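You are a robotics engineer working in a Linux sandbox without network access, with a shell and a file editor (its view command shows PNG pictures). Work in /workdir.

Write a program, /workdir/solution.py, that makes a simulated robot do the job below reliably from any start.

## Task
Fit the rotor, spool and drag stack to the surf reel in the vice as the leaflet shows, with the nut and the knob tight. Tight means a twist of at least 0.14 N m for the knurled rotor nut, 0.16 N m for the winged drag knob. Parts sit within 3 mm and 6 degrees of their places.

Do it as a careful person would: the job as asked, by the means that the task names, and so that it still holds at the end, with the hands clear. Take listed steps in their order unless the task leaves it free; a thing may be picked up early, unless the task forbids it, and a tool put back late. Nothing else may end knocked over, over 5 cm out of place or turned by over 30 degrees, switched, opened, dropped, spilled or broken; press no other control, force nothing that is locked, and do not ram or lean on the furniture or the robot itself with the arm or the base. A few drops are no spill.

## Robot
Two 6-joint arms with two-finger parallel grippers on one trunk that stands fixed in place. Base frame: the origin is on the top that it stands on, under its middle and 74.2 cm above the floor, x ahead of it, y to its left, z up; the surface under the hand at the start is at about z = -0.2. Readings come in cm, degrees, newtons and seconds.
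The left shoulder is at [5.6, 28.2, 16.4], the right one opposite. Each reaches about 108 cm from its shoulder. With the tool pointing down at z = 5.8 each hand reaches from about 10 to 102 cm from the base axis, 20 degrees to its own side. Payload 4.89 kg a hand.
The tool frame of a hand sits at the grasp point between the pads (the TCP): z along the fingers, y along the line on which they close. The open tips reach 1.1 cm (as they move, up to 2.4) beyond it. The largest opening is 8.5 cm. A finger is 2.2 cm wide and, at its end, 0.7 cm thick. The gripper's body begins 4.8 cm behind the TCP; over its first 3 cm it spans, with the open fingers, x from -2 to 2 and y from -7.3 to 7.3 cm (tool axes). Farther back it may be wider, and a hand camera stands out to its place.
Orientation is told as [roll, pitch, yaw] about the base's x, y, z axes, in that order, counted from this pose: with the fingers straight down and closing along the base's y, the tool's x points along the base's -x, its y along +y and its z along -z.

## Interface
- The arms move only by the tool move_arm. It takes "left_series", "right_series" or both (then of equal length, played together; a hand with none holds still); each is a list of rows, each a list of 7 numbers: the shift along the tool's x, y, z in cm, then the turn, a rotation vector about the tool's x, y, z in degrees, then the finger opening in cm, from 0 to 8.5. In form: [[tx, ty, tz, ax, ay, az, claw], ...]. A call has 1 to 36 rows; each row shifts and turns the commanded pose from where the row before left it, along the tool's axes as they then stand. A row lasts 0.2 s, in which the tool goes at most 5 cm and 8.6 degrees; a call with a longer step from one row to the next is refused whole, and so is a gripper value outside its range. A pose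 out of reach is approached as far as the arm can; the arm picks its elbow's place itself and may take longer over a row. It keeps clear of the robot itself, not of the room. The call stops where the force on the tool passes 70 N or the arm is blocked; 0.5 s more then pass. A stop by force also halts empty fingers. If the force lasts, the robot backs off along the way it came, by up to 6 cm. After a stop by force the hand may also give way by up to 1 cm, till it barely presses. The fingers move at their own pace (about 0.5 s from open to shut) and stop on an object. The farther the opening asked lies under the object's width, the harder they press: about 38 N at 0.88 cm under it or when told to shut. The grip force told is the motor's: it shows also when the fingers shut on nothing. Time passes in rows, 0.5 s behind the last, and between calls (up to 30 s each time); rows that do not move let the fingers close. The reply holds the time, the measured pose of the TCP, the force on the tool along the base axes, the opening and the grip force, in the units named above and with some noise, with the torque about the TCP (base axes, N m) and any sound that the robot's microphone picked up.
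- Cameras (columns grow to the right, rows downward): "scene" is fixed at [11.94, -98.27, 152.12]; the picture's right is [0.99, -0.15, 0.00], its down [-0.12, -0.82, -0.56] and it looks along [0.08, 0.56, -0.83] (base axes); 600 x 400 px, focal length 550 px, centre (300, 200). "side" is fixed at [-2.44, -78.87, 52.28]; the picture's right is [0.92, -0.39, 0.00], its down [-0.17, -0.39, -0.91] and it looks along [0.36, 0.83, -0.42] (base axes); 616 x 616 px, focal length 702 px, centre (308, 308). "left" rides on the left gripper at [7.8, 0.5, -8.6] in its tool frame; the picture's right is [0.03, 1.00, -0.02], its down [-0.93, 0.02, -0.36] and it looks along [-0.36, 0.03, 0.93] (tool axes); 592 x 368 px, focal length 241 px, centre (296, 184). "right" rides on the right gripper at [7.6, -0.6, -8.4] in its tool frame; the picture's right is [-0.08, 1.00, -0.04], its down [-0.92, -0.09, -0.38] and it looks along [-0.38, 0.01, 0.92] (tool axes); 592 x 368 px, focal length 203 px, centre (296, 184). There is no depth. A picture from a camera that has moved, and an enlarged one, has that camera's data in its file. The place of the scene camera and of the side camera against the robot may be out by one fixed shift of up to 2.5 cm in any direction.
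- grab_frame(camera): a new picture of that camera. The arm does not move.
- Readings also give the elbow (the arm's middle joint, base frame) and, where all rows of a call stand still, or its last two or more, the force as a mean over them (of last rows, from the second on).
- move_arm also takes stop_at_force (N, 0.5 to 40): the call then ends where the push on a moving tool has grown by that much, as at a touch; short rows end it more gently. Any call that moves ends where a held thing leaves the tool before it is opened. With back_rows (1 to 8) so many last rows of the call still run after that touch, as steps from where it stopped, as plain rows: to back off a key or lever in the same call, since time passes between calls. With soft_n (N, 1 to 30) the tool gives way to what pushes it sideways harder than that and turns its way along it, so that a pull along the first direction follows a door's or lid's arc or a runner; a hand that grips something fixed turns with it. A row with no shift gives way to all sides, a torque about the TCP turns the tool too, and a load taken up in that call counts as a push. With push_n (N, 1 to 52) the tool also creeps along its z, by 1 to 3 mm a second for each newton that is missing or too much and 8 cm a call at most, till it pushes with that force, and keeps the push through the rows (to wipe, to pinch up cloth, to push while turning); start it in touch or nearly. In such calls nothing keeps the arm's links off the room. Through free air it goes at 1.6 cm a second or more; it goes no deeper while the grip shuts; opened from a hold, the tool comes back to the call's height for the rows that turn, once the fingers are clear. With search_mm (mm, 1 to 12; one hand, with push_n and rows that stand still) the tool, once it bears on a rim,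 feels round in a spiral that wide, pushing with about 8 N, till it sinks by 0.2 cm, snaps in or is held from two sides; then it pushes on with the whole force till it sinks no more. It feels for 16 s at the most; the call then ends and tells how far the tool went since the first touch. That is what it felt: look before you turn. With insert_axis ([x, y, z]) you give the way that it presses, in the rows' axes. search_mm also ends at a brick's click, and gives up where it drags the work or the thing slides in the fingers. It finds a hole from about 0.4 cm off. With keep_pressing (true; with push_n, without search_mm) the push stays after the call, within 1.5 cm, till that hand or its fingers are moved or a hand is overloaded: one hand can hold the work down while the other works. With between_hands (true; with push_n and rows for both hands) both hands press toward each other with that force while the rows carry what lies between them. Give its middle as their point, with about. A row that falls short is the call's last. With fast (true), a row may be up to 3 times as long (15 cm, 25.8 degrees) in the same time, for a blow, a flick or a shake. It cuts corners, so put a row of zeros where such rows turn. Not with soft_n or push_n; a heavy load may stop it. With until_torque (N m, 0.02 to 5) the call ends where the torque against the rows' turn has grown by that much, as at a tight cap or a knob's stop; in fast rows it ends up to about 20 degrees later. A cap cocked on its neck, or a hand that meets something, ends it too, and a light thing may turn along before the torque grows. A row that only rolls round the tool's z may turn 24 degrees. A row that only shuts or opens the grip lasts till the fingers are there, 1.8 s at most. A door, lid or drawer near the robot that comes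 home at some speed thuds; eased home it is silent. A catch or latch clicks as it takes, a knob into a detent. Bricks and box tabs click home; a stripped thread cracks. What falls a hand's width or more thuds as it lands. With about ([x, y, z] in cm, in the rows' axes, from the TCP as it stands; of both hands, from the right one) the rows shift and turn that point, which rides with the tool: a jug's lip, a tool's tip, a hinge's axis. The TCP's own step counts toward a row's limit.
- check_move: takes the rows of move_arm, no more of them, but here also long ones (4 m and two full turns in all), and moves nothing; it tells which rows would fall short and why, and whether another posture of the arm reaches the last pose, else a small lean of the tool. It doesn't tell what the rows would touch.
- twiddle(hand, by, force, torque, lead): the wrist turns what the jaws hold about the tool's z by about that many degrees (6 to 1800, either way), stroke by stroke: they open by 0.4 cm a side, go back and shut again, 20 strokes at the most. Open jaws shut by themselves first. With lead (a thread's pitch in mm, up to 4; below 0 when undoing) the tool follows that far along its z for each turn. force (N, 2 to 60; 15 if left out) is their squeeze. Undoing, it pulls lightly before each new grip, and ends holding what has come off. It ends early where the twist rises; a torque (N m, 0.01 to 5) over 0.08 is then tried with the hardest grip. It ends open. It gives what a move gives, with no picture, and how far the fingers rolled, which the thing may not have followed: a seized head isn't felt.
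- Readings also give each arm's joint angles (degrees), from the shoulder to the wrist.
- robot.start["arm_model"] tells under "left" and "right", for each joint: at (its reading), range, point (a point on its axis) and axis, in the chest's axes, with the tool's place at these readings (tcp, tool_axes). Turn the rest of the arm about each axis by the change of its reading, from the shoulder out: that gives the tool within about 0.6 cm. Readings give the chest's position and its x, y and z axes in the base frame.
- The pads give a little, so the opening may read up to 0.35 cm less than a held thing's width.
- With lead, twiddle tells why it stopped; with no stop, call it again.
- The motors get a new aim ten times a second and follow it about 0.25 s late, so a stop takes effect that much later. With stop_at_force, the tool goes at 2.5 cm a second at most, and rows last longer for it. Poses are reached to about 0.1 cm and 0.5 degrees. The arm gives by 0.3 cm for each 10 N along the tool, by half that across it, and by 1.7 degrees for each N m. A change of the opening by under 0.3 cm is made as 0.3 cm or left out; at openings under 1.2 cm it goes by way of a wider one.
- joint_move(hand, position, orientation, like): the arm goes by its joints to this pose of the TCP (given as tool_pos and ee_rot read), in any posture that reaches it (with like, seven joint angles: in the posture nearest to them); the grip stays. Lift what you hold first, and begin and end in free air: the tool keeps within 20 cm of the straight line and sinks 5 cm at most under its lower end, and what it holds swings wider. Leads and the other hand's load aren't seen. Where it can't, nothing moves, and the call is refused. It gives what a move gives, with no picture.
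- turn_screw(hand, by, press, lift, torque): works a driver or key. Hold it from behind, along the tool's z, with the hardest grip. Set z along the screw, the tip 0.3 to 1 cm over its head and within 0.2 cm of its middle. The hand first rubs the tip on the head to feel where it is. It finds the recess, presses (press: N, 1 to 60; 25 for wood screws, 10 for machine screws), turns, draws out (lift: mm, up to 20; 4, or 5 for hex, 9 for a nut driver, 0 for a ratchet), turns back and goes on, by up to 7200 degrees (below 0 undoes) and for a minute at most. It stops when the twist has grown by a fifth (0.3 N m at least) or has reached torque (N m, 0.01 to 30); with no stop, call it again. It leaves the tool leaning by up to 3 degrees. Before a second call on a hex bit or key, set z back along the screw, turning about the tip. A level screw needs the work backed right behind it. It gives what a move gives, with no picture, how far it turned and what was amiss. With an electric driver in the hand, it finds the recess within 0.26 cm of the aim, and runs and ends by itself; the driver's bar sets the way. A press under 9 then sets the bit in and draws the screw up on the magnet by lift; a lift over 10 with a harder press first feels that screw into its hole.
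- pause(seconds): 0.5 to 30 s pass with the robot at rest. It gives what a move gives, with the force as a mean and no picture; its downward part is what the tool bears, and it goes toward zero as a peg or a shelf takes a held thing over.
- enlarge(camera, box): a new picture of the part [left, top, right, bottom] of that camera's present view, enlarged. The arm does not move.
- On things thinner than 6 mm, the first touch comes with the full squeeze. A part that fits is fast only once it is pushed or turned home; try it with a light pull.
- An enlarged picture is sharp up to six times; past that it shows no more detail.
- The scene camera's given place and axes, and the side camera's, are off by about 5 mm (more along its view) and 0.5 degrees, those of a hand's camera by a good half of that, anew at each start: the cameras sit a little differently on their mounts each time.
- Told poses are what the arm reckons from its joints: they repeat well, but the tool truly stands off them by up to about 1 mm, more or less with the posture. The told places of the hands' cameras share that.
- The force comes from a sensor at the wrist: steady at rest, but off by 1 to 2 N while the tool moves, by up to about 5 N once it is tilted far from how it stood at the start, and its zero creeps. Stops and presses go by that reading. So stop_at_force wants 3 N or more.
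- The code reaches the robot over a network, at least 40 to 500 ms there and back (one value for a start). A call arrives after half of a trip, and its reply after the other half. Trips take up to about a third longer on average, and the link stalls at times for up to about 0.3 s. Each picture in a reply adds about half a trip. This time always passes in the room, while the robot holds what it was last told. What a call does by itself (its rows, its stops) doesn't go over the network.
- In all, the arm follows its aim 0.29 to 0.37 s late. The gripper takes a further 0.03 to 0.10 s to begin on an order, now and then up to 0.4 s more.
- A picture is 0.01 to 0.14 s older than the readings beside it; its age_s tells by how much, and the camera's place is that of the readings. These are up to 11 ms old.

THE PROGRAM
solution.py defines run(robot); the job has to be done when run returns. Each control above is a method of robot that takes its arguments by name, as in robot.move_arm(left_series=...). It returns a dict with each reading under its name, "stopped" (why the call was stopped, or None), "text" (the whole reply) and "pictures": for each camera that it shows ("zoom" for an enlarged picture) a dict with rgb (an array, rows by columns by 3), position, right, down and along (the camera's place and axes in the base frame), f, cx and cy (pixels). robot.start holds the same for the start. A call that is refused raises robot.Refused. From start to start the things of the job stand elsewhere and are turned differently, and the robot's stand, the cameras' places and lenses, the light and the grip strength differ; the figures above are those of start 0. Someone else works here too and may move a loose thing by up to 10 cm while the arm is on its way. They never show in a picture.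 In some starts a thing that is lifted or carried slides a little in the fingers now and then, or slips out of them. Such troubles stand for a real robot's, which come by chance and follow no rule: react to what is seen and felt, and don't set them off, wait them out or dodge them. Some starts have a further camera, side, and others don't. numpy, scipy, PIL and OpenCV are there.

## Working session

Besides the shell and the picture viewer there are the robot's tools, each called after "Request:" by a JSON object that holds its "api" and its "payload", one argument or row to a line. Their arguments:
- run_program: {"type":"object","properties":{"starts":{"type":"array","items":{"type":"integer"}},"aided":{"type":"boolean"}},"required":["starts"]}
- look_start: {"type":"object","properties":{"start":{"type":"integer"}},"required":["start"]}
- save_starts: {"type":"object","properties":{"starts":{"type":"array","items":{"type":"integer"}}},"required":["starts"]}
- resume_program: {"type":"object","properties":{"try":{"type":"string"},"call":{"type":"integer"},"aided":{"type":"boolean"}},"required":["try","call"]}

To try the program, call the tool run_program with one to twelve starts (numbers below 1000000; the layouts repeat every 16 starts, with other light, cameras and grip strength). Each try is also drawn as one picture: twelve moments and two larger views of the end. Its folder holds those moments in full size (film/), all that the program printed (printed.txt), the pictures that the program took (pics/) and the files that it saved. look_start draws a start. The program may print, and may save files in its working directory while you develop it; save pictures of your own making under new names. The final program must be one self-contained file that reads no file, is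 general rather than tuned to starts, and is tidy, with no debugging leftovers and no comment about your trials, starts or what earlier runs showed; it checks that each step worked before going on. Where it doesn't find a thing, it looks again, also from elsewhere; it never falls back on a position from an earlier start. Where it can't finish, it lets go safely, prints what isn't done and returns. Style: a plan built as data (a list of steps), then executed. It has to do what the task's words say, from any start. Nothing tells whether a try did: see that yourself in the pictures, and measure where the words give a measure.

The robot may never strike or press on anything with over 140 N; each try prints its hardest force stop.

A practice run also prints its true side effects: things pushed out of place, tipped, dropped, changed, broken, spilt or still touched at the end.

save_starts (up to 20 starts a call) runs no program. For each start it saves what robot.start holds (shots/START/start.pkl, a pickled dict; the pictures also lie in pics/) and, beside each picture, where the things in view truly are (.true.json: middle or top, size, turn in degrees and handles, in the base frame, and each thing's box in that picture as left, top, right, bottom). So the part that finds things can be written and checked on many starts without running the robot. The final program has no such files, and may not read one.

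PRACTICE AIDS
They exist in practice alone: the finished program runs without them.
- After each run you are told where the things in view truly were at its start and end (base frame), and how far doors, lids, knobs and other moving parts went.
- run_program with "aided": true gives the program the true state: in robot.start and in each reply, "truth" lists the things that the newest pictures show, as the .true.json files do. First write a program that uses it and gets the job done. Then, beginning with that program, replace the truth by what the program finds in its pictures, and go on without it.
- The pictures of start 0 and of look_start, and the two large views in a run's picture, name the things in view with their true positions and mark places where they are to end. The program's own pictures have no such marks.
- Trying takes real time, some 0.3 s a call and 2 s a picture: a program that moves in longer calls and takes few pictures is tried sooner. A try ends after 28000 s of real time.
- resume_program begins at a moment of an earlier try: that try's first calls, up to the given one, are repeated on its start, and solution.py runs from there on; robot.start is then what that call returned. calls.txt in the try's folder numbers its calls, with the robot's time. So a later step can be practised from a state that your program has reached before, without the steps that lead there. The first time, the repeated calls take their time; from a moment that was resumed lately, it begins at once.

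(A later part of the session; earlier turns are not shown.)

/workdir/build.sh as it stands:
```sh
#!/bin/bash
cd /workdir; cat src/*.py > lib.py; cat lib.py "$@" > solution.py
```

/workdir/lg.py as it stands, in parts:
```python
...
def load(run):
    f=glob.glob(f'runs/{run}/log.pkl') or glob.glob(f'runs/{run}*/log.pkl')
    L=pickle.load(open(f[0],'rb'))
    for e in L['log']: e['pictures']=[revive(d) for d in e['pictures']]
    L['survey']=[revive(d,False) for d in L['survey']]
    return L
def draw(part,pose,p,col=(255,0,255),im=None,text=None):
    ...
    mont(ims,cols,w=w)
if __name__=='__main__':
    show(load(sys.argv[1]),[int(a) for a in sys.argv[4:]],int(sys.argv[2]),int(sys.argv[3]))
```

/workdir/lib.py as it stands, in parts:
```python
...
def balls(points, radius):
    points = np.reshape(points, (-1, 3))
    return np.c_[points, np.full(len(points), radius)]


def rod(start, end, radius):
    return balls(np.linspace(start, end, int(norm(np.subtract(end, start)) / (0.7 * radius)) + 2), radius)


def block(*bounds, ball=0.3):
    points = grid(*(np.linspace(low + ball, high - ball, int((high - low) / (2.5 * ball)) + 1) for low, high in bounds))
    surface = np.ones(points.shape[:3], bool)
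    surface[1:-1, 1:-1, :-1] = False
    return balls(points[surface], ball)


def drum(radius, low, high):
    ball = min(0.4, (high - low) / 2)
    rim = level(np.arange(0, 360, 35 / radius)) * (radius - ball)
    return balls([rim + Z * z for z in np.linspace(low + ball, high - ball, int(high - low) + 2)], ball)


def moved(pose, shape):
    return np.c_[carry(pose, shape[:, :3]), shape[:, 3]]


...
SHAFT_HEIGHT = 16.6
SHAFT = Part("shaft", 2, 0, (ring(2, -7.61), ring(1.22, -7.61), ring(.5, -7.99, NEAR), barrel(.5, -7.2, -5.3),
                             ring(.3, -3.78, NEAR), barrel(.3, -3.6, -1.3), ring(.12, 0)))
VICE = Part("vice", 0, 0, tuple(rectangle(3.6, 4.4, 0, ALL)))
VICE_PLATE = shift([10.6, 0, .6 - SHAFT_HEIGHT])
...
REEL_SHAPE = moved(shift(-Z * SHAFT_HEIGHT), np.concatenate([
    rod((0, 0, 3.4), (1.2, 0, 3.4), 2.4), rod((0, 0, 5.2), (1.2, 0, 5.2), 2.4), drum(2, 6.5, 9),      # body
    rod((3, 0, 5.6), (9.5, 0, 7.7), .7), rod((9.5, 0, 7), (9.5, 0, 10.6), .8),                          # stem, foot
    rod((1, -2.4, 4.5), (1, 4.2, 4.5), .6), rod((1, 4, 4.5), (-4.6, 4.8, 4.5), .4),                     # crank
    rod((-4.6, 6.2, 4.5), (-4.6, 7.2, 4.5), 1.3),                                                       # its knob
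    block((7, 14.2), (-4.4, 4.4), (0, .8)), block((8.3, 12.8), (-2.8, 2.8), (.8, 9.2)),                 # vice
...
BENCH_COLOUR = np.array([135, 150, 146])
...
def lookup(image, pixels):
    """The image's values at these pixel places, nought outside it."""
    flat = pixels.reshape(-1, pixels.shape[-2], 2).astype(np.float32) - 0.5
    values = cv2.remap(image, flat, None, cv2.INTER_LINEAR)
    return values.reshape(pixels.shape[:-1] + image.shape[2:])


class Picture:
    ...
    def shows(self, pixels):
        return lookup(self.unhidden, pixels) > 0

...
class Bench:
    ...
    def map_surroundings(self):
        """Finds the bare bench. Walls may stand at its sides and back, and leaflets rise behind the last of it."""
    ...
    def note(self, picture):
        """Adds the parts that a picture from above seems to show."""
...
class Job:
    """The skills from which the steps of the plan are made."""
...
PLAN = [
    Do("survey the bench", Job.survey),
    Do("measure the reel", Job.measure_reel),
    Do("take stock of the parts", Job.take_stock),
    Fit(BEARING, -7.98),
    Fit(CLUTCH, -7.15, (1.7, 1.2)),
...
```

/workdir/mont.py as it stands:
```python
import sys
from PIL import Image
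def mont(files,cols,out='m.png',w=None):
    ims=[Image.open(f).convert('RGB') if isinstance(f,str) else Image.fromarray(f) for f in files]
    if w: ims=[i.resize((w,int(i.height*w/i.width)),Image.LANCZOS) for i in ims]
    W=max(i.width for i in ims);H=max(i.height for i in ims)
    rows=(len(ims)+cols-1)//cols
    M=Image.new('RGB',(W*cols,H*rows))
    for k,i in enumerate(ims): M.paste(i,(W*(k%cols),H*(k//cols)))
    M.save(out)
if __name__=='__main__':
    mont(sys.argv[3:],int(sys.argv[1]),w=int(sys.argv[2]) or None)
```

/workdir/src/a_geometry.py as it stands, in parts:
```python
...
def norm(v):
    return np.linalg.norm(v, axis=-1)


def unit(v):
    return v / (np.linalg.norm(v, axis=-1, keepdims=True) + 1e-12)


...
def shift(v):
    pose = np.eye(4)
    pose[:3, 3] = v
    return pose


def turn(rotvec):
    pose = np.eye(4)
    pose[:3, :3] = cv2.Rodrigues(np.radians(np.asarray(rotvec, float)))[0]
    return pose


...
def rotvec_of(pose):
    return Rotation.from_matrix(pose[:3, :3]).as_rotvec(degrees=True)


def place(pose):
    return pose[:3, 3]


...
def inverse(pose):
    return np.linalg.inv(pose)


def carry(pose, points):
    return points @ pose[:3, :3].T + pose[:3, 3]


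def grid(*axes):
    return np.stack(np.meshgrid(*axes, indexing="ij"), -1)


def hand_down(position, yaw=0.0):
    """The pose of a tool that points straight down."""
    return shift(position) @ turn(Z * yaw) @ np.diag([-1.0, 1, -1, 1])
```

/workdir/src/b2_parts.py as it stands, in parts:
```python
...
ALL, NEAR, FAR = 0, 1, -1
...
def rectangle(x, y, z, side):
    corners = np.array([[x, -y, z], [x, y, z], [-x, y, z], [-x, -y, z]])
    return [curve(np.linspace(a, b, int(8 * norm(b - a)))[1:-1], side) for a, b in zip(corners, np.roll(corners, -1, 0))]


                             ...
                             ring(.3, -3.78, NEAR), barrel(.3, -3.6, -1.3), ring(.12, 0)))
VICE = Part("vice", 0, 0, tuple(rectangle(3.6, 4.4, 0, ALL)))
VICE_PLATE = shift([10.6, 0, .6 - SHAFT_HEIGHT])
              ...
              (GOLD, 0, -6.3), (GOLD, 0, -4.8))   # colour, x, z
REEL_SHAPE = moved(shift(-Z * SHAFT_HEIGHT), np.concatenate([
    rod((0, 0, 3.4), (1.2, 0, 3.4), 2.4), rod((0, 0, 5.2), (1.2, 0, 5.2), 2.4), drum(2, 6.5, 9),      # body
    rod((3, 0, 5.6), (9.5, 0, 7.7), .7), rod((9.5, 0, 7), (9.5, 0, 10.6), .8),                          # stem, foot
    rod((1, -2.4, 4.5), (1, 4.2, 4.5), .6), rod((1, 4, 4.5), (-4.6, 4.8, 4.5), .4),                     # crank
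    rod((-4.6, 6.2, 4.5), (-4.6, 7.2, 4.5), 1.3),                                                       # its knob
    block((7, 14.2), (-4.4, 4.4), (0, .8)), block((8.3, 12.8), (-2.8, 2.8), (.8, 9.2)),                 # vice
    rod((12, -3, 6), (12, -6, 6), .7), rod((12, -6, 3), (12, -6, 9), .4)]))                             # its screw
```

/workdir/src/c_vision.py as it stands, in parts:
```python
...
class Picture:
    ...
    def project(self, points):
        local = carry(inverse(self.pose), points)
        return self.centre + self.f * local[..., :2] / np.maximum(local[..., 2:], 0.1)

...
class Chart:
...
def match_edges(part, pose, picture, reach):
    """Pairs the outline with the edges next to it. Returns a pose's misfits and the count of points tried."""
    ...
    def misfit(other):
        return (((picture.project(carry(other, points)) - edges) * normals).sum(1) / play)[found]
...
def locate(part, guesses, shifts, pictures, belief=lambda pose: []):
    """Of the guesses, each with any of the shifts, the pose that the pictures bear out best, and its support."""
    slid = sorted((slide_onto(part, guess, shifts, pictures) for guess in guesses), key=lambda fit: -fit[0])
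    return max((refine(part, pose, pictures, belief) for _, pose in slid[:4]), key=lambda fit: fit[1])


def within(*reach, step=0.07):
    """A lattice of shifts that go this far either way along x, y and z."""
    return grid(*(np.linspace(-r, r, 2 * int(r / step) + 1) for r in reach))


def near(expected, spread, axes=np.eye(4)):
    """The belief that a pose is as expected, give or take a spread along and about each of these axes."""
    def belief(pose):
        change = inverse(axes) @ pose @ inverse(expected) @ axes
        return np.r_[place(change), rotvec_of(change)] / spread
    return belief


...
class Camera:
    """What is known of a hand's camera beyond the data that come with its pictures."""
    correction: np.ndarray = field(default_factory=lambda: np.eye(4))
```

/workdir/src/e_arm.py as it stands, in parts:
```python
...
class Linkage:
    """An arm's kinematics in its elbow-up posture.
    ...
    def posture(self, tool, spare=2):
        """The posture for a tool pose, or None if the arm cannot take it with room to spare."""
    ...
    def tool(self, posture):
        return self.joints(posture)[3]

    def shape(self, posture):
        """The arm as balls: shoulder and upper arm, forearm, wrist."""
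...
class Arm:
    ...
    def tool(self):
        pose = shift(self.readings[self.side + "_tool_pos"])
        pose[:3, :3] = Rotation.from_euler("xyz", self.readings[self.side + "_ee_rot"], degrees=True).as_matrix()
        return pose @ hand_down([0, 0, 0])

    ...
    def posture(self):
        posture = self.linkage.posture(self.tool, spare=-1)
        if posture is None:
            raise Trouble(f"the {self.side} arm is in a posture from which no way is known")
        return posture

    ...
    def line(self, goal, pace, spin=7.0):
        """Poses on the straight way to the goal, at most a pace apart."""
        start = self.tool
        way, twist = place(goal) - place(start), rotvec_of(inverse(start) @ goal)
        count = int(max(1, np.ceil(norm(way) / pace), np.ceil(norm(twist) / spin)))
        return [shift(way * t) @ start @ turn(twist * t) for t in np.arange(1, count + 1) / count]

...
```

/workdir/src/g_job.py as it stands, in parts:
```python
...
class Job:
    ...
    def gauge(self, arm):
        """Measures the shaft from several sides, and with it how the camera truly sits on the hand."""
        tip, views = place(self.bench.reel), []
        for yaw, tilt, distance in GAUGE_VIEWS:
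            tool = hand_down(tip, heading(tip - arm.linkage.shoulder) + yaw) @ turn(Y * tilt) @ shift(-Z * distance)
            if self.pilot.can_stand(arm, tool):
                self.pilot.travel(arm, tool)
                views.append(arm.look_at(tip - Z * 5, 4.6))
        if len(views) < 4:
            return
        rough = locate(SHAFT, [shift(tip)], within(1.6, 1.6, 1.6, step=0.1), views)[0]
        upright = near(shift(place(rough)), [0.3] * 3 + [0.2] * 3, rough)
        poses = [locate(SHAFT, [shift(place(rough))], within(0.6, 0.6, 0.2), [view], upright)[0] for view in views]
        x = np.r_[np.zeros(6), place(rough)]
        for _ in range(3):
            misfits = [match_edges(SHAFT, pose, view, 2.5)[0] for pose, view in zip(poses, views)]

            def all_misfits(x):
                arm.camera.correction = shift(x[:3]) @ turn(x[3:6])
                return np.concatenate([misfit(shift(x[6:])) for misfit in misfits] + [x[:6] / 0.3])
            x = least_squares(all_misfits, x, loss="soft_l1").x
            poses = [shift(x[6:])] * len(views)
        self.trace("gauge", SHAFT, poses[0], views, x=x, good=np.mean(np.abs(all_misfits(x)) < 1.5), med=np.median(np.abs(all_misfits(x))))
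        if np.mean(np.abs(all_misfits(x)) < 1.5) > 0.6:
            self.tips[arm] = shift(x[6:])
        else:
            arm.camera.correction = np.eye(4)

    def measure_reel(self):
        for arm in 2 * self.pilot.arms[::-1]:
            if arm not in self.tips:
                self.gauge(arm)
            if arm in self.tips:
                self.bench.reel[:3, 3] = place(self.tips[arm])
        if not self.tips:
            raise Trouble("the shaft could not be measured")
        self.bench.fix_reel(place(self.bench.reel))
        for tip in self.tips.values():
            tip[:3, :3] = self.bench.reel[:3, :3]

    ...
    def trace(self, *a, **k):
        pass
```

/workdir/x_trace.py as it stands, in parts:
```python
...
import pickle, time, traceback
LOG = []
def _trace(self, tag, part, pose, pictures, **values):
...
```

View /workdir/m.png

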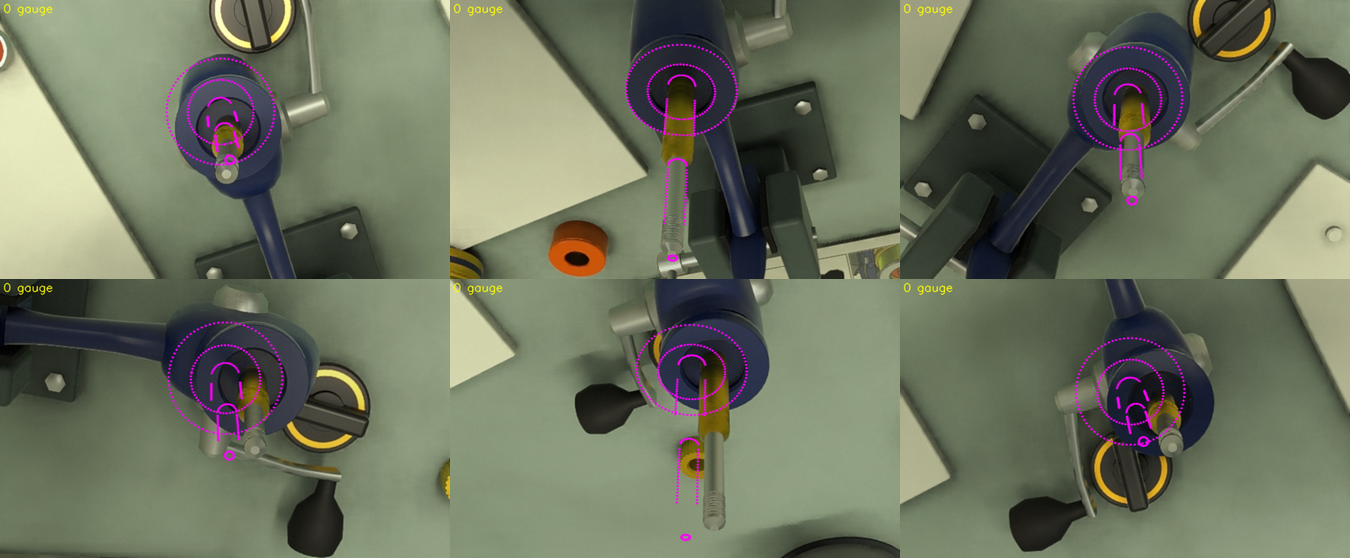

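```bash
cd /workdir; python - <<'EOF'
s=open('src/c_vision.py').read()
s=s.replace('''    correction: np.ndarray = field(default_factory=lambda: np.eye(4))
''','''    correction: np.ndarray = field(default_factory=lambda: np.eye(4))

    def calibrate(self, views, tip):
        """Finds the correction with which all views of the bare shaft agree. Returns the shaft's tip, or None."""
        guesses = [shift(tip + Z * rise) for rise in (-0.8, 0, 0.8)]
        upright = near(guesses[1], [2, 2, 1, 0.2, 0.2, 0.2], guesses[1])
        marks = np.outer([0, -7.6], Z)
        seen = [view.project(carry(locate(SHAFT, guesses, within(2, 2, 0, step=0.05), [view], upright)[0], marks))
                for view in views]
        misfits = [lambda pose: np.ravel([view.project(carry(pose, marks)) for view in views]) - np.ravel(seen)]

        def all_misfits(x):
            self.correction = shift(x[:3]) @ turn(x[3:6])
            return np.concatenate([misfit(shift(x[6:])) for misfit in misfits] + [x[:6] / 0.3])
        x = np.r_[np.zeros(6), tip]
        for reach in (6, 3, 2.5, 2.5):
            x = least_squares(all_misfits, x, loss="soft_l1").x
            all_misfits(x)
            misfits = [match_edges(SHAFT, shift(x[6:]), view, reach)[0] for view in views]
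        if np.mean(np.abs(all_misfits(x)) < 1.5) > 0.72:
            return x[6:]
        self.correction = np.eye(4)
        return None
''')
open('src/c_vision.py','w').write(s)
s=open('src/g_job.py').read()
a=s.index("        if len(views) < 4:");b=s.index("    def measure_reel")
s=s[:a]+'''        if len(views) >= 4 and (tip := arm.camera.calibrate(views, tip)) is not None:
            self.tips[arm] = shift(tip)
        self.trace("gauge", SHAFT, self.tips.get(arm), views, x=np.r_[place(arm.camera.correction), rotvec_of(arm.camera.correction)], good=float(arm in self.tips))

'''+s[b:]
open('src/g_job.py','w').write(s)
EOF
sed -i 's/^LOG = \[\]/LOG = []; np.set_printoptions(suppress=True, linewidth=200)/' x_trace.py
./build.sh x_trace.py; cat > t11.py <<'EOF'
from lg import *
np.set_printoptions(suppress=True,linewidth=150)
rng=np.random.default_rng(0);import time
for d in sorted(glob.glob('runs/01[89]_*')):
    L=load(d[5:])
    for e in L['log']:
        if e['tag']!='gauge':continue
        cam=Camera()
        for v in e['pictures']: v.camera=cam
        t=time.time();r=cam.calibrate(e['pictures'],place(L['reel'])+rng.uniform(-1,1,3)*[.7,.7,1.2])
        print(d[9:],None if r is None else r.round(2),place(cam.correction).round(2),rotvec_of(cam.correction).round(2),round(time.time()-t,1))
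    print('   true bench',min(t['foot_top_z'][0] for e in L['log'] for t in e['truth']),'est',round(L['height'],2))
EOF
python t11.py
```

```text
start3 [31.85 -1.2  16.14] [ 0.09 -0.27  0.2 ] [ 0.25 -0.25  0.39] 0.8
start3 [31.82 -1.23 16.21] [-0.14  0.21 -0.35] [-0.14  0.25  0.28] 0.9
   true bench 0.8 est -0.06
start0 [28.8  -0.42 16.39] [ 0.21 -0.31  0.28] [-0.01  0.03 -0.34] 0.8
start0 [28.81 -0.47 16.39] [-0.51  0.36 -0.19] [-0.06  0.13  0.17] 0.8
   true bench -0.2 est -0.21
start1 [31.4   0.08 15.85] [ 0.03 -0.05 -0.3 ] [-0.08  0.08 -0.18] 0.8
start1 [31.47  0.04 15.87] [0.08 0.25 0.22] [-0.34 -0.49  0.62] 0.8
   true bench -0.9 est -0.73
start13 [32.47  2.69 15.72] [-0.29 -0.34  0.46] [0.17 0.23 0.21] 0.9
start13 [32.5   2.69 15.71] [-0.32  0.42  0.26] [ 0.15 -0.14  0.35] 0.8
   true bench -1.4 est -0.9
start14 [27.32 -0.56 16.46] [-0.66 -0.03 -0.3 ] [-0.09  0.01 -0.2 ] 0.9
start14 [27.28 -0.53 16.41] [-0.15  0.01 -0.01] [-0.09 -0.06  0.26] 0.8
start14 [27.32 -0.56 16.48] [-0.66  0.05 -0.25] [ 0.11 -0.   -0.07] 0.8
   true bench -0.4 est -0.19
start2 [26.62  4.27 15.98] [-0.09 -0.23  0.13] [-0.11 -0.21  0.15] 0.8
start2 [26.54  4.27 15.9 ] [0.04 0.3  0.47] [0.33 0.55 0.47] 0.8
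   true bench -0.7 est -0.7
start25 [34.79 33.98 15.63] [-0.28  0.17  0.33] [ 0.12 -0.01  0.22] 0.8
start25 [34.82 34.09 15.64] [ 0.47 -0.04 -0.17] [ 0.31 -0.33  0.3 ] 0.8
   true bench -0.9 est -0.96
start5 [27.85 25.18 15.79] [ 0.05 -0.17 -0.34] [ 0.17 -0.02  0.21] 0.7
start5 [27.86 25.27 15.79] [0.16 0.5  0.22] [ 0.13 -0.31  0.07] 0.8
   true bench -0.8 est -0.81
start7 [25.16 -4.47 16.2 ] [-0.14 -0.1  -0.23] [-0.1  -0.09  0.33] 0.9
start7 [25.16 -4.47 16.25] [ 0.16  0.26 -0.39] [ 0.57 -0.14  0.12] 0.8
   true bench -0.8 est -0.35
```

```bash
cd /workdir; grep -B4 -A3 TROUBLE runs/019_start1/printed.txt | cut -c1-160; sed -n 100,111p runs/019_start1/calls.txt; ls runs/019_start1/film; python - <<'EOF'
from lg import *
L=load('019_start1')
lk=Linkage(L['start'],'right')
for i in (32,35,38):
    for p in L['log'][i]['pictures']: print(place(p.tool).round(1),lk.posture(p.tool),Linkage(L['start'],'left').posture(p.tool))
EOF
ls runs/019_start1/pics | tail -12
```

```text
  [35 c103 t183] inspect support=0.96 colour=0.99 foot=1.57 at [43.22 18.65  0.84] tilt 0.3 yaw -27.6 TRUE [43.3, 18.6] 0.9 tilt 0 yaw -77.0
  [36 c103 t183] grasp cost=0.99 side=right tilt=0.0
  [37 c103 t183] grasp cost=1.03 side=left tilt=0.0
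Done: fit the carbon drag disc.
TROUBLE the right hand did not get there: it fell short
Done: fit the pressure plate.
  [38 c110 t195] inspect support=0.9 colour=0.84 foot=-0.09 at [ 6.38 21.06 -0.82] tilt 0.2 yaw -58.2 TRUE [6.5, 21.1] -0.7 tilt 0 yaw 138.0
  [39 c110 t195] grasp cost=10.47 side=right tilt=50.0
100 179.3 s move_arm
101 179.5 s enlarge
102 182.6 s move_arm
103 182.7 s enlarge
104 185.2 s move_arm
105 185.4 s enlarge
106 188.8 s move_arm
107 192.7 s move_arm
108 192.8 s enlarge
109 195.4 s move_arm
110 195.6 s enlarge
111 203.5 s move_arm
00_0s.png
01_11s.png
02_30s.png
03_43s.png
04_60s.png
05_71s.png
06_98s.png
07_113s.png
08_138s.png
09_155s.png
10_185s.png
11_204s.png
[34.6 22.8 19.1] [  55.16206803   29.62242955   75.62888431   -1.67134428    0.31086285
 -100.53339763] [ -12.24052467  -20.93579968  130.05254084   -0.3552755     1.66247248
 -167.93537003]
[31.1 24.6 18.7] [  62.61935795   31.85695617   73.41236481   -1.11682914  -12.14798525
 -167.01335765] [ -5.56997933 -37.70773468 142.01787096 -11.7021849   -3.46824746
 124.56062659]
[43.5 19.4 19.2] [  47.87769578   32.32626917   70.63949463    0.58893249   -0.11471265
 -101.02171466] [ -12.95071377   -6.01956795  118.87534472    0.18690254   -0.57014787
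 -161.84978383]
[40.1 21.8 18.7] [ 55.53112687  34.35917623  69.05688207   0.60022721 -12.89758912
 -19.30582093] [ -6.6401231  -19.25339303 133.64097456 -11.17896008  -6.50161791
 -82.18187652]
[10.1 17.4 19.7] [ 67.70056606  11.38848386 102.39102742  -5.54658053  12.67999654
 -43.09521928] [ -47.53366894  -30.37854475  131.34439307   13.81383137   -0.47444457
 -158.88872528]
[ 2.8 14.1 27. ] [ 82.30768253   2.08873611 104.76046986 -15.63528893  -6.55804343
  19.24002481] [ -78.54355986  -23.46939033  117.83401346   12.69264708   11.28668063
 -141.969177  ]
123_zoom.json
123_zoom.png
125_zoom.json
125_zoom.png
127_zoom.json
127_zoom.png
130_zoom.json
130_zoom.png
133_zoom.json
133_zoom.png
136_zoom.json
136_zoom.png
```

```bash
cd /workdir; cat > solution.py <<'EOF'
def run(robot):
    print(robot.start["text"])
EOF
```

```text
(no output)
```

Request:
{"api": "resume_program", "payload": {
  "try": "019_start1",
  "call": 106
}}

```text
start 1: the program ran to its end; ended at 189 s after 0 calls; force stops 0; side effects: none; picture: runs/020_start1/film.png
truly, at the start (base frame, cm): pinion bearing middle [28.6, -11.8, 0.5], turned 169.0 degrees; roller clutch middle [23.0, -36.3, 0.1], turned 136.0 degrees; clutch hood middle [35.4, -7.0, 0.8], turned -9.0 degrees; surf reel rotor middle [23.7, 3.4, 2.2], turned -34.0 degrees; click wheel middle [13.4, -7.9, -0.3], turned 175.0 degrees; surf reel spool middle [46.2, -25.3, 2.3], turned -121.0 degrees; carbon drag disc middle [36.6, 16.6, 1.0], turned 124.0 degrees; steel drag disc middle [41.3, 25.1, 1.0], turned 79.0 degrees; carbon drag disc middle [43.3, 18.6, 1.0], turned -77.0 degrees; bronze drag disc middle [34.7, 23.1, 1.0], turned 114.0 degrees; carbon drag disc middle [32.7, 29.5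, 1.0], turned -50.0 degrees; pressure plate middle [39.4, 31.5, 1.2], turned 94.0 degrees; knurled rotor nut middle [49.5, -6.9, 0.0], turned -120.0 degrees; winged drag knob middle [6.5, 21.1, 0.4], turned 138.0 degrees; leaflet middle [62.0, -0.8, 12.5], turned -84.0 degrees; white parts board middle [35.0, 23.2, 0.3], turned -73.0 degrees
truly, at the end (base frame, cm): pinion bearing middle [28.6, -11.8, 0.5], turned 169.0 degrees; roller clutch middle [23.0, -36.3, 0.1], turned 136.0 degrees; clutch hood middle [35.4, -7.0, 0.8], turned -9.0 degrees; surf reel rotor middle [23.7, 3.4, 2.2], turned -34.0 degrees; click wheel middle [13.4, -7.9, -0.3], turned 175.0 degrees; surf reel spool middle [46.2, -25.3, 2.3], turned -121.0 degrees; carbon drag disc middle [36.6, 16.6, 1.0], turned 124.0 degrees; steel drag disc middle [41.3, 25.1, 1.0], turned 79.0 degrees; carbon drag disc middle [43.3, 18.6, 1.0], turned -77.0 degrees; bronze drag disc middle [34.7, 23.1, 1.0], turned 114.0 degrees; carbon drag disc middle [32.7, 29.5, 1.0], turned -50.0 degrees; pressure plate middle [39.4, 31.5, 1.2], turned 94.0 degrees; knurled rotor nut middle [49.5, -6.9, 0.0], turned -120.0 degrees; winged drag knob middle [6.5, 21.1, 0.4], turned 138.0 degrees; white parts board middle [35.0, 23.2, 0.3], turned -73.0 degrees
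clock: 188.8
left_tool_pos: [43.86, 28.72, 97.82]
left_ee_rot: [0.7, -79.8, -0.3]
left_force: [2.2, -3.7, -0.8]
left_moment: [0.19, -0.1, 0.55]
left_grip_width: 8.51
left_grasp_force: 0.2
left_joint angles: [0.2, -9.8, 0.0, 39.7, 109.7, 90.6, 0.0]
left_elbow: [-1.2, 41.29, 58.3]
right_tool_pos: [32.46, 37.01, 16.72]
right_ee_rot: [11.3, 26.6, 165.9]
right_force: [-2.7, -0.2, -0.4]
right_moment: [0.04, -0.37, 0.13]
right_grip_width: 8.51
right_grasp_force: 0.1
right_joint angles: [69.9, 63.5, 0.0, 20.2, 74.2, 117.2, -91.1]
right_elbow: [18.4, -5.99, 35.3]
right hand out of reach, approached as far as the arm can: row 12 (row 12: the arm would meet the robot's body; short by 0.8 cm and 6.0 degrees)
right joints allow a turn about the tool's z of: [260.0, -80.0]
chest position: [0.0, 0.01, 16.4]
chest axes: [[1.0, 0.0, 0.0], [0.0, 1.0, 0.0], [0.0, 0.0, 1.0]]
```

```bash
cd /workdir; cat > off.py <<'EOF'
from lg import *
np.set_printoptions(suppress=True,linewidth=170,precision=2)
class Fake:
    class Refused(Exception): pass
    def __init__(s,start): s.start=start
def job_of(L,note=True):
    j=Job(Fake(L['start']),[s.part for s in PLAN if isinstance(s,Fit)]);b=j.bench
    b.pictures=L['survey'];b.reel=L['reel'];b.height=L['height'];b.map_surroundings()
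    j.tips={a:L['tips'].get(a.side,L['reel']) for a in j.pilot.arms}
    if note:
        for p in b.pictures:b.note(p)
    return j
def put(arm,tool):
    arm.readings[arm.side+'_tool_pos']=place(tool);arm.readings[arm.side+'_ee_rot']=Rotation.from_matrix((tool@hand_down([0,0,0]))[:3,:3]).as_euler('xyz',degrees=True)
def silhouette(im,p,shape,col=(255,0,0)):
    m=np.zeros(im.shape[:2],np.uint8);d=carry(inverse(p.pose),shape[:,:3])[:,2];ok=d>shape[:,3]+2
    for u,r in zip(p.project(shape[ok,:3]),p.f*shape[ok,3]/d[ok]):
        if np.abs(u).max()<1e4: cv2.circle(m,u.astype(int).tolist(),int(r),1,-1)
    cv2.drawContours(im,cv2.findContours(m,cv2.RETR_EXTERNAL,cv2.CHAIN_APPROX_NONE)[0],-1,col,1);return im
def wire(im,p,boxes,pose,col=(0,255,0)):
    for b in boxes:
        c=p.project(carry(pose,grid(*b)))
        for ax in range(3):
            for u,v in np.moveaxis(c,ax,2).reshape(-1,2,2):
                if max(np.abs(u).max(),np.abs(v).max())<1e4: cv2.line(im,u.astype(int).tolist(),v.astype(int).tolist(),col,1,cv2.LINE_AA)
    return im
def bright(p): return np.ascontiguousarray((255*np.clip(p.colours/230,0,1)**.7).astype(np.uint8))
EOF
cat > t12.py <<'EOF'
from off import *
ims=[]
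for r,idx in (('019_start13',(5,17,41)),('019_start0',(5,14)),('019_start2',(5,))):
    L=load(r);sh=moved(L['reel'],REEL_SHAPE)
    for i in idx:
        for p in L['log'][i]['pictures']: ims.append(draw(VICE,L['reel']@VICE_PLATE,p,im=silhouette(bright(p),p,sh)))
mont(ims,4,w=440)
EOF
python t12.py
```

```text
(no output)
```

View /workdir/m.png

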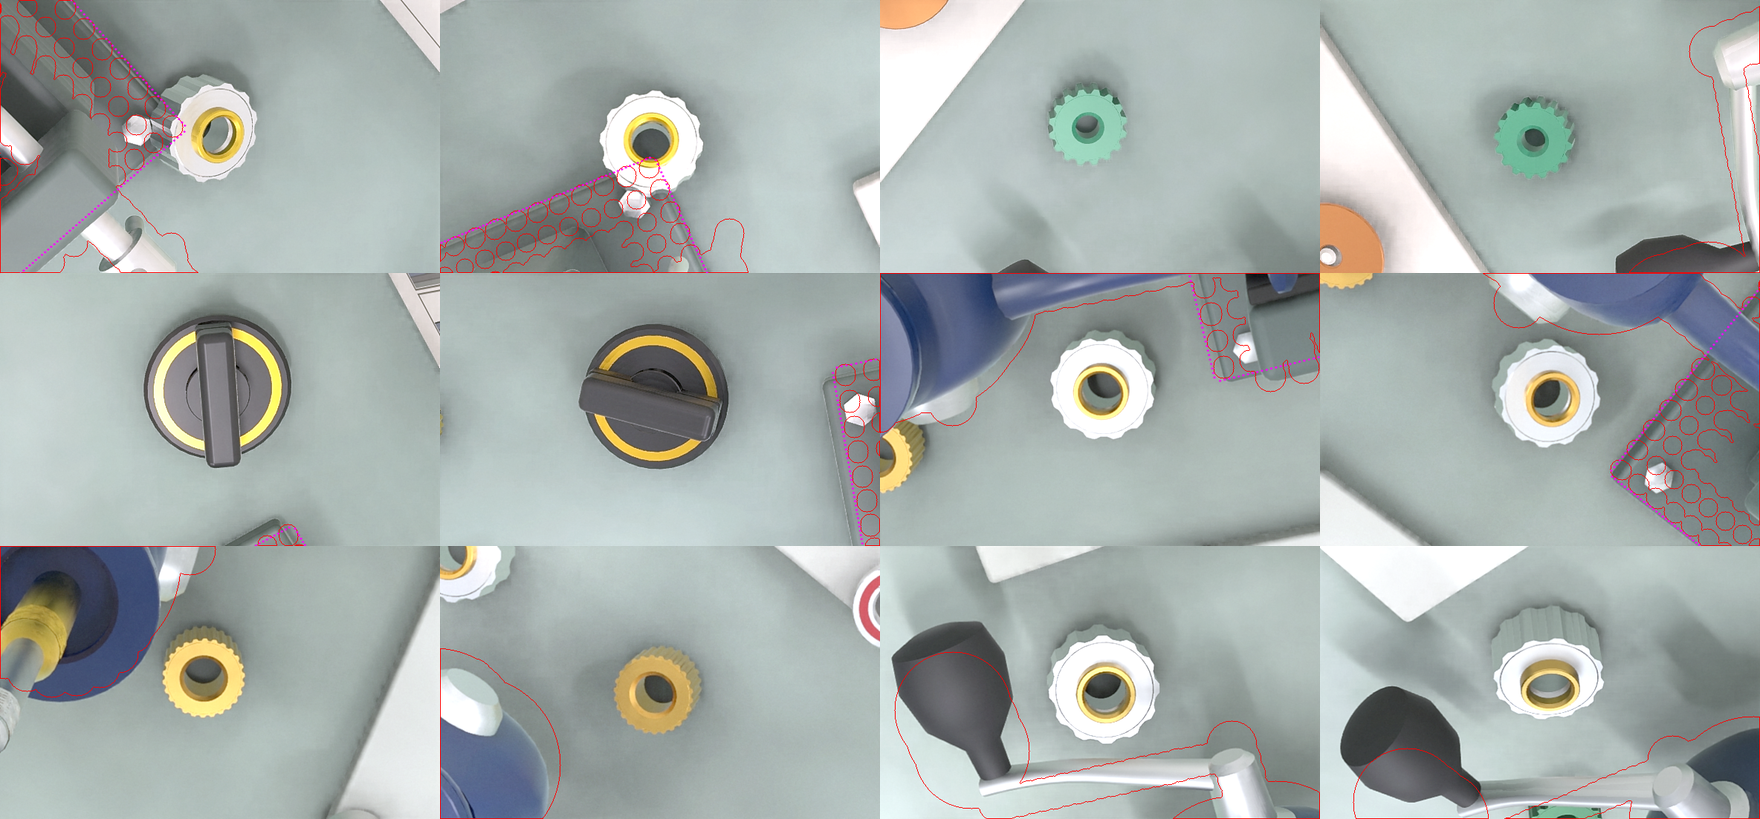

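```bash
cd /workdir; cat > t13.py <<'EOF'
from off import *
# ortho views of the vice plate in the reel's frame, median of all pictures
def ortho(L,pics,z,lo,hi,cell):
    g=grid(np.arange(lo[1],hi[1],cell)[::-1],np.arange(lo[0],hi[0],cell),[z-SHAFT_HEIGHT])[:,:,0][...,[1,0,2]]
    P=carry(L['reel'],g);ls=[]
    for p in pics:
        u=p.project(P);v=lookup(p.colours,u);v[~p.shows(u)]=np.nan;ls.append(v)
    im=np.ascontiguousarray((255*np.clip(np.nan_to_num(np.nanmedian(ls,0))/200,0,1)**.55).astype(np.uint8))
    for x in range(int(lo[0]),int(hi[0])+1):
        cv2.putText(im,str(x),(int((x-lo[0])/cell)-4,10),0,.35,(255,0,0))
        for y in range(int(lo[1]),int(hi[1])+1):
            cv2.circle(im,(int(round((x-lo[0])/cell)),int(round((hi[1]-y)/cell))-1),1,(255,0,0),-1)
            if x==int(lo[0]): cv2.putText(im,str(y),(2,int((hi[1]-y)/cell)+3),0,.35,(255,0,0))
    return im
if __name__=='__main__':
    import warnings;warnings.simplefilter('ignore')
    ims=[]
    for s in (0,1,2,5,7,13,14,25):
        L=load(f'019_start{s}');pics=L['survey']+[p for e in L['log'] if e['tag']=='gauge' and e['values']['good']>.8 for p in e['pictures']]
        ims.append(ortho(L,pics,.6,(5,-7),(17,7),.03))
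    mont(ims,4)
EOF
python t13.py
```

```text
(no output)
```

View /workdir/m.png

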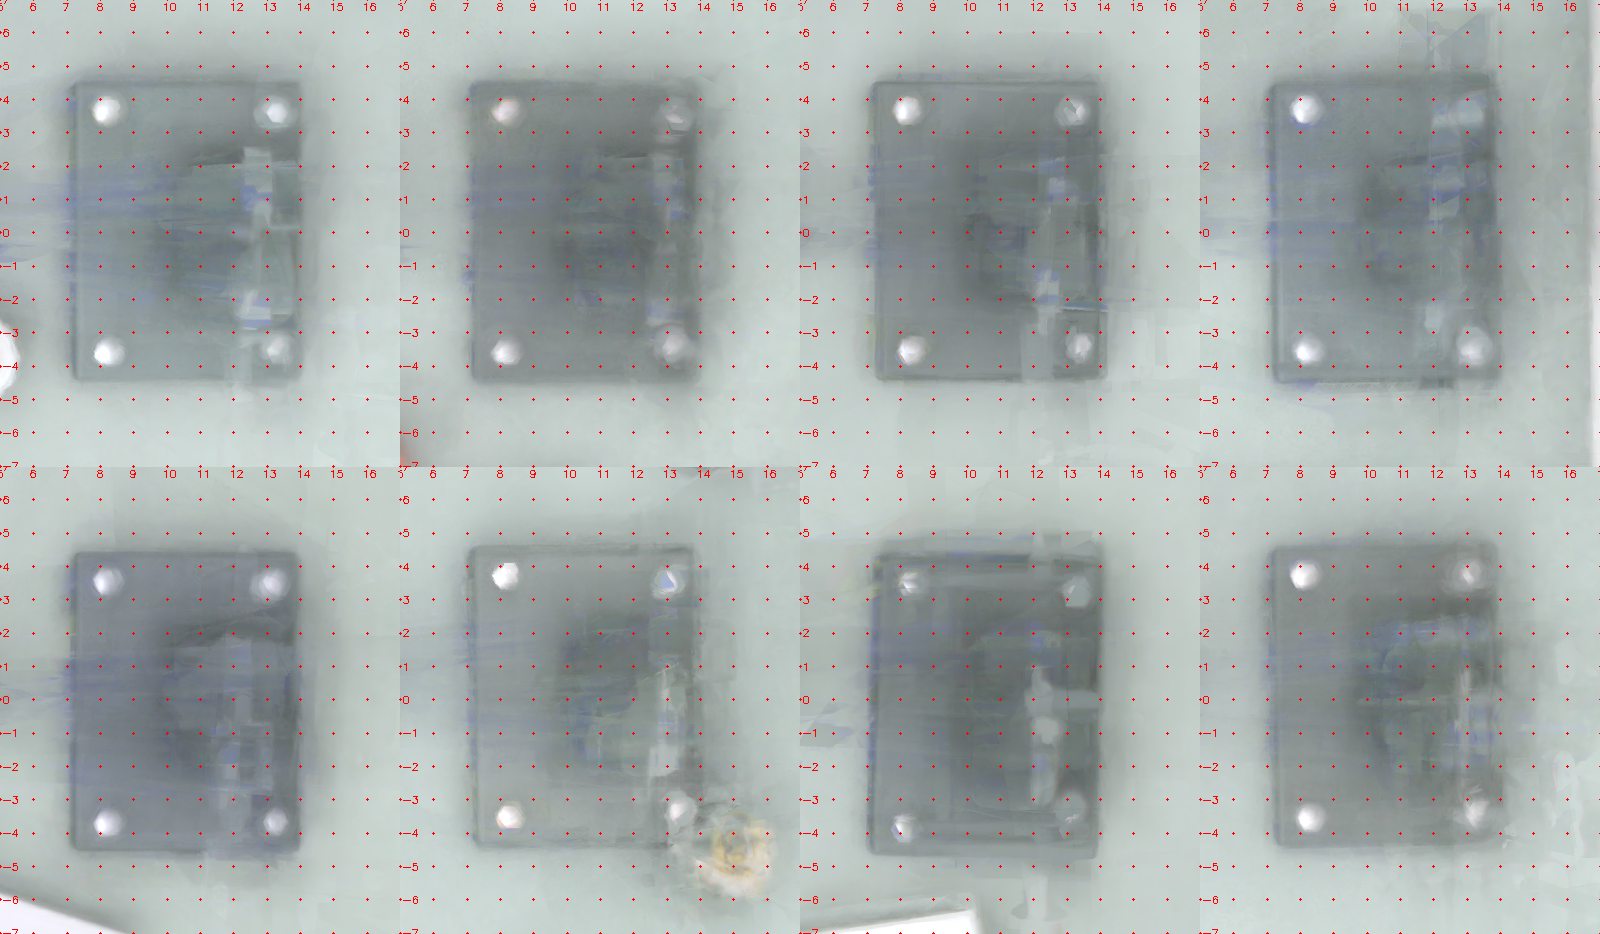

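```bash
cd /workdir; cat > t14.py <<'EOF'
from off import *
ax=(np.arange(-8,16,.2),np.arange(-9,11,.2),np.arange(0,13,.2))
G=grid(*ax).astype(np.float32);sh=G.shape[:3];G=G.reshape(sh[0]*10,-1,3)
free=np.zeros(G.shape[:2]);seen=free.copy()
for s in (0,1,2,5,7,13,25):
    L=load(f'019_start{s}');pics=L['survey'][1::2]+[p for e in L['log'] for p in e['pictures'] if e['tag']=='gauge' or norm((place(e['pose'])-place(L['reel']))[:2])<17]
    P=carry(L['reel']@shift(-Z*SHAFT_HEIGHT),G)
    for p in pics:
        r,g,b=np.moveaxis(np.log((cv2.GaussianBlur(p.colours,(0,0),1)+1)/BENCH_COLOUR),-1,0)
        bare=((np.abs(g-r-.02)<.05)&(np.abs(g-b)<.06)&(np.abs(g)<.4)).astype(np.uint8)
        bare=cv2.morphologyEx(bare,cv2.MORPH_OPEN,np.ones((5,5)))
        u=p.project(P);seen+=p.shows(u);free+=lookup(bare*p.unhidden,u)
np.save('carve.npy',(free/np.maximum(seen,1)).reshape(sh))
EOF
time python t14.py
cat > t15.py <<'EOF'
from off import *
F=np.load('carve.npy');occ=F<.02;lo=np.array([-8,-9,0]);K=6
sh=moved(shift(Z*SHAFT_HEIGHT),REEL_SHAPE)
def view(a,b,sel=None):
    c=3-a-b;o=occ.copy();s=sh
    if sel: 
        X_=np.arange(o.shape[sel[0]])*.2+lo[sel[0]];m=(X_>sel[1])&(X_<sel[2]);o&=m.reshape([-1 if i==sel[0] else 1 for i in range(3)]);s=sh[(sh[:,sel[0]]>sel[1])&(sh[:,sel[0]]<sel[2])]
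    d=o.sum(c);im=(255-np.where(d>0,60+np.clip(d*6,0,150),0)).astype(np.uint8).T[::-1]
    im=cv2.cvtColor(cv2.resize(im,None,fx=K,fy=K,interpolation=0),cv2.COLOR_GRAY2RGB);H=im.shape[0]
    px=lambda x,y:(int((x-lo[a])*5*K+K/2),int(H-(y-lo[b])*5*K-K/2))
    m=np.zeros(im.shape[:2],np.uint8)
    for r in s: cv2.circle(m,px(r[a],r[b]),int(r[3]*5*K),1,-1)
    m=cv2.morphologyEx(m,cv2.MORPH_CLOSE,np.ones((17,17)))
    cv2.drawContours(im,cv2.findContours(m,cv2.RETR_LIST,cv2.CHAIN_APPROX_NONE)[0],-1,(0,160,0),1)
    for x in range(lo[a],17):
        cv2.putText(im,str(x),(px(x,0)[0]-4,10),0,.35,(255,0,0))
        for y in range(lo[b],14):
            cv2.circle(im,px(x,y),1,(255,0,0),-1);cv2.putText(im,str(y),(2,px(0,y)[1]+3),0,.35,(255,0,0))
    return im
mont([view(0,1,(2,1.6,20)),view(0,2),view(1,2,(0,-9,5)),view(1,2,(0,6,20))],2)
EOF
python t15.py
```

```text
real	0m5.894s
user	0m6.150s
sys	0m0.441s
```

View /workdir/m.png

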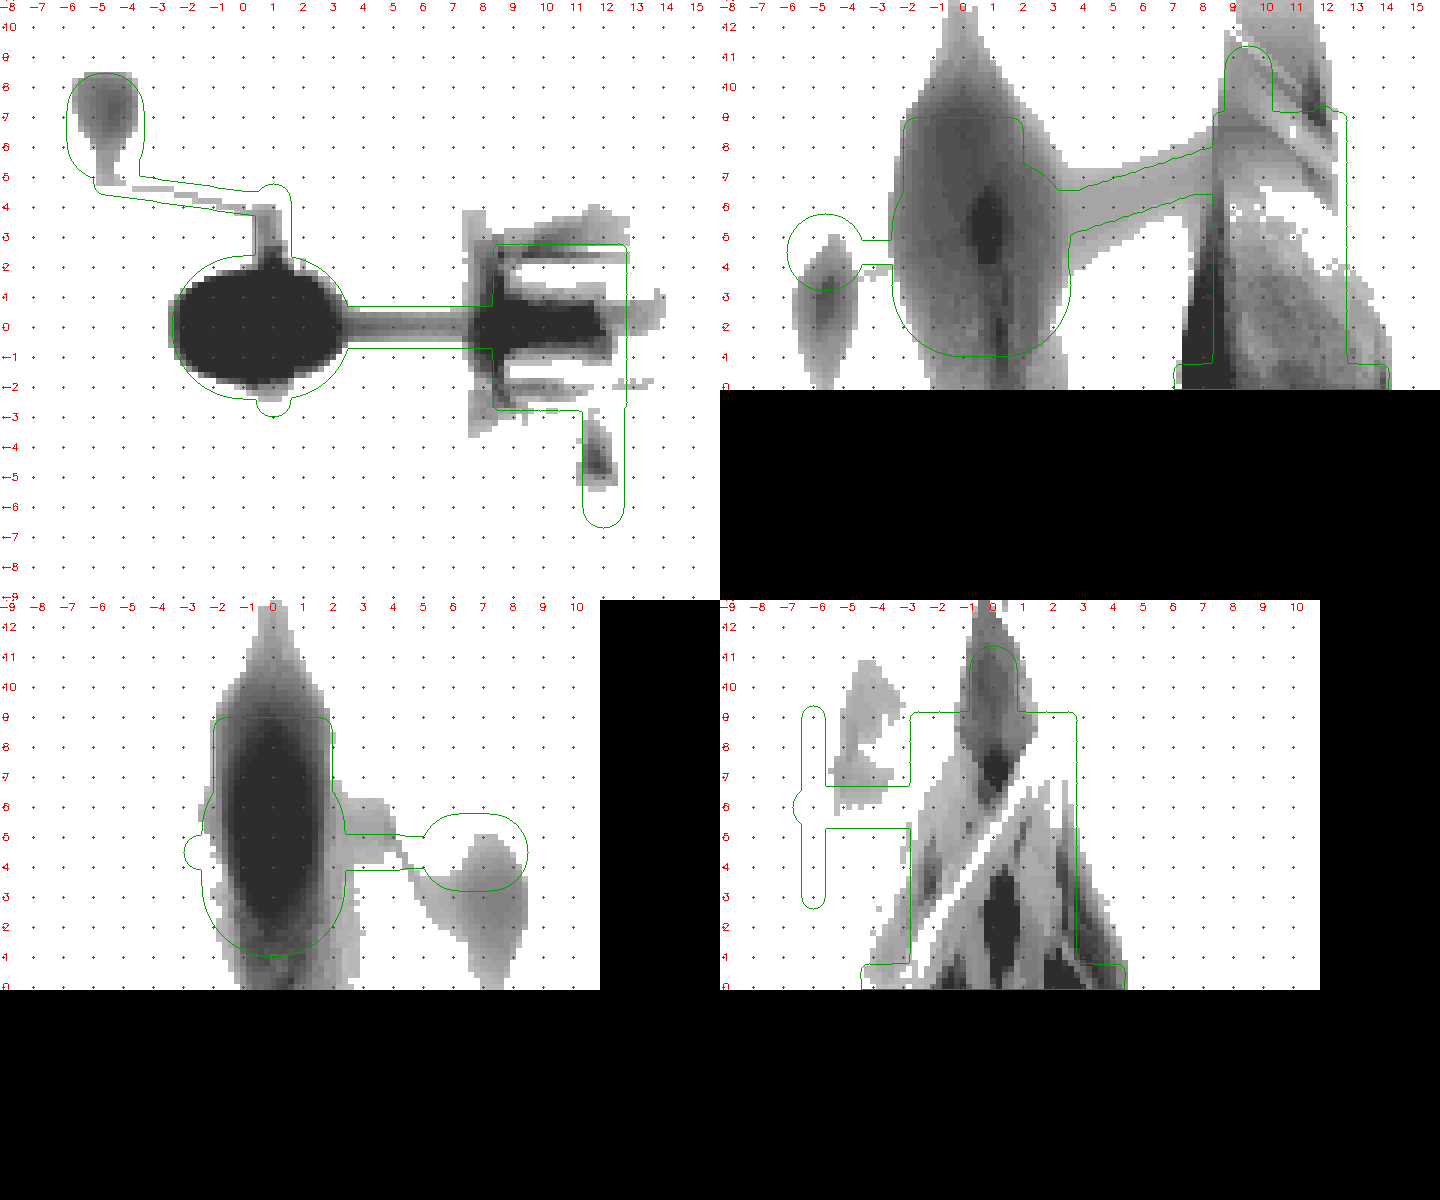

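```bash
cd /workdir; python - <<'EOF'
s=open('src/b2_parts.py').read()
a=s.index('REEL_SHAPE = ')
s=s[:a]+'''REEL_SHAPE = moved(shift(-Z * SHAFT_HEIGHT), np.concatenate([
    *(rod((-.5, 0, z), (1.4, 0, z), 1.9) for z in (3.4, 4.8, 6.2)), drum(2, 7, 9),                      # body
    rod((3, 0, 5.6), (9.5, 0, 7.9), .6), rod((9.5, 0, 7), (9.5, 0, 10.6), .8),                          # stem, foot
    rod((.9, -1.7, 5.4), (.9, 2.1, 5.4), .8), rod((.9, 2.4, 5.4), (.9, 3.7, 5.4), .55),                 # axle
    rod((.9, 3.8, 5.4), (-4.6, 4.8, 2.9), .35), rod((-4.6, 4.8, 2.9), (-4.6, 6, 2.9), .4),              # crank
    rod((-4.6, 7, 2.9), (-4.6, 7.5, 2.9), 1.25),                                                        # its knob
    block((7.2, 14), (-4.5, 4.5), (0, .6)), balls(grid([8.2, 13.1], [-3.6, 3.6], [.6]), .5),            # plate, bolts
    block((8.3, 12.8), (-2.8, 2.8), (.6, 9.2)),                                                         # jaws
    rod((11.8, -3, 7), (11.8, -5, 7), .7), rod((11.8, -4.9, 4), (11.8, -4.9, 10), .35)]))               # screw


'''
s=s.replace("rectangle(3.6, 4.4, 0, ALL)","rectangle(3.4, 4.5, 0, ALL)")
open('src/b2_parts.py','w').write(s)
EOF
./build.sh x_trace.py
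cat > t12.py <<'EOF'
from off import *
C=[]
for s in (0,1,2,5,7,13,25):
    L=load(f'019_start{s}');sh=moved(L['reel'],REEL_SHAPE);c=carry(L['reel'],np.array([11,-3,6-16.6]))
    for p in L['survey'][1::2]+[p for e in L['log'] for p in e['pictures']]:
        u=p.project(c);k=p.f/norm(c-place(p.pose))
        if (u>2.5*k).all() and (u<p.size-2.5*k).all():
            im=silhouette(bright(p),p,sh[sh[:,3]>.31]);wire(im,p,np.array([[(8.3,12.8),(-2.8,2.8),(-16,-7.4)]]),L['reel'])
            im=cv2.resize(cv2.getRectSubPix(im,(int(13*k),int(13*k)),tuple(u)),(400,400),interpolation=cv2.INTER_CUBIC)
            C.append((unit(carry(inverse(L['reel']),place(p.pose))-[11,-3,-10]),k,im))
sel=[max(C,key=lambda c:c[1])]
for _ in range(7): sel.append(max(C,key=lambda c:min(norm(c[0]-d[0]) for d in sel)*c[1]**.5))
mont([c[2] for c in sel],4)
EOF
python t12.py
```

```text
(no output)
```

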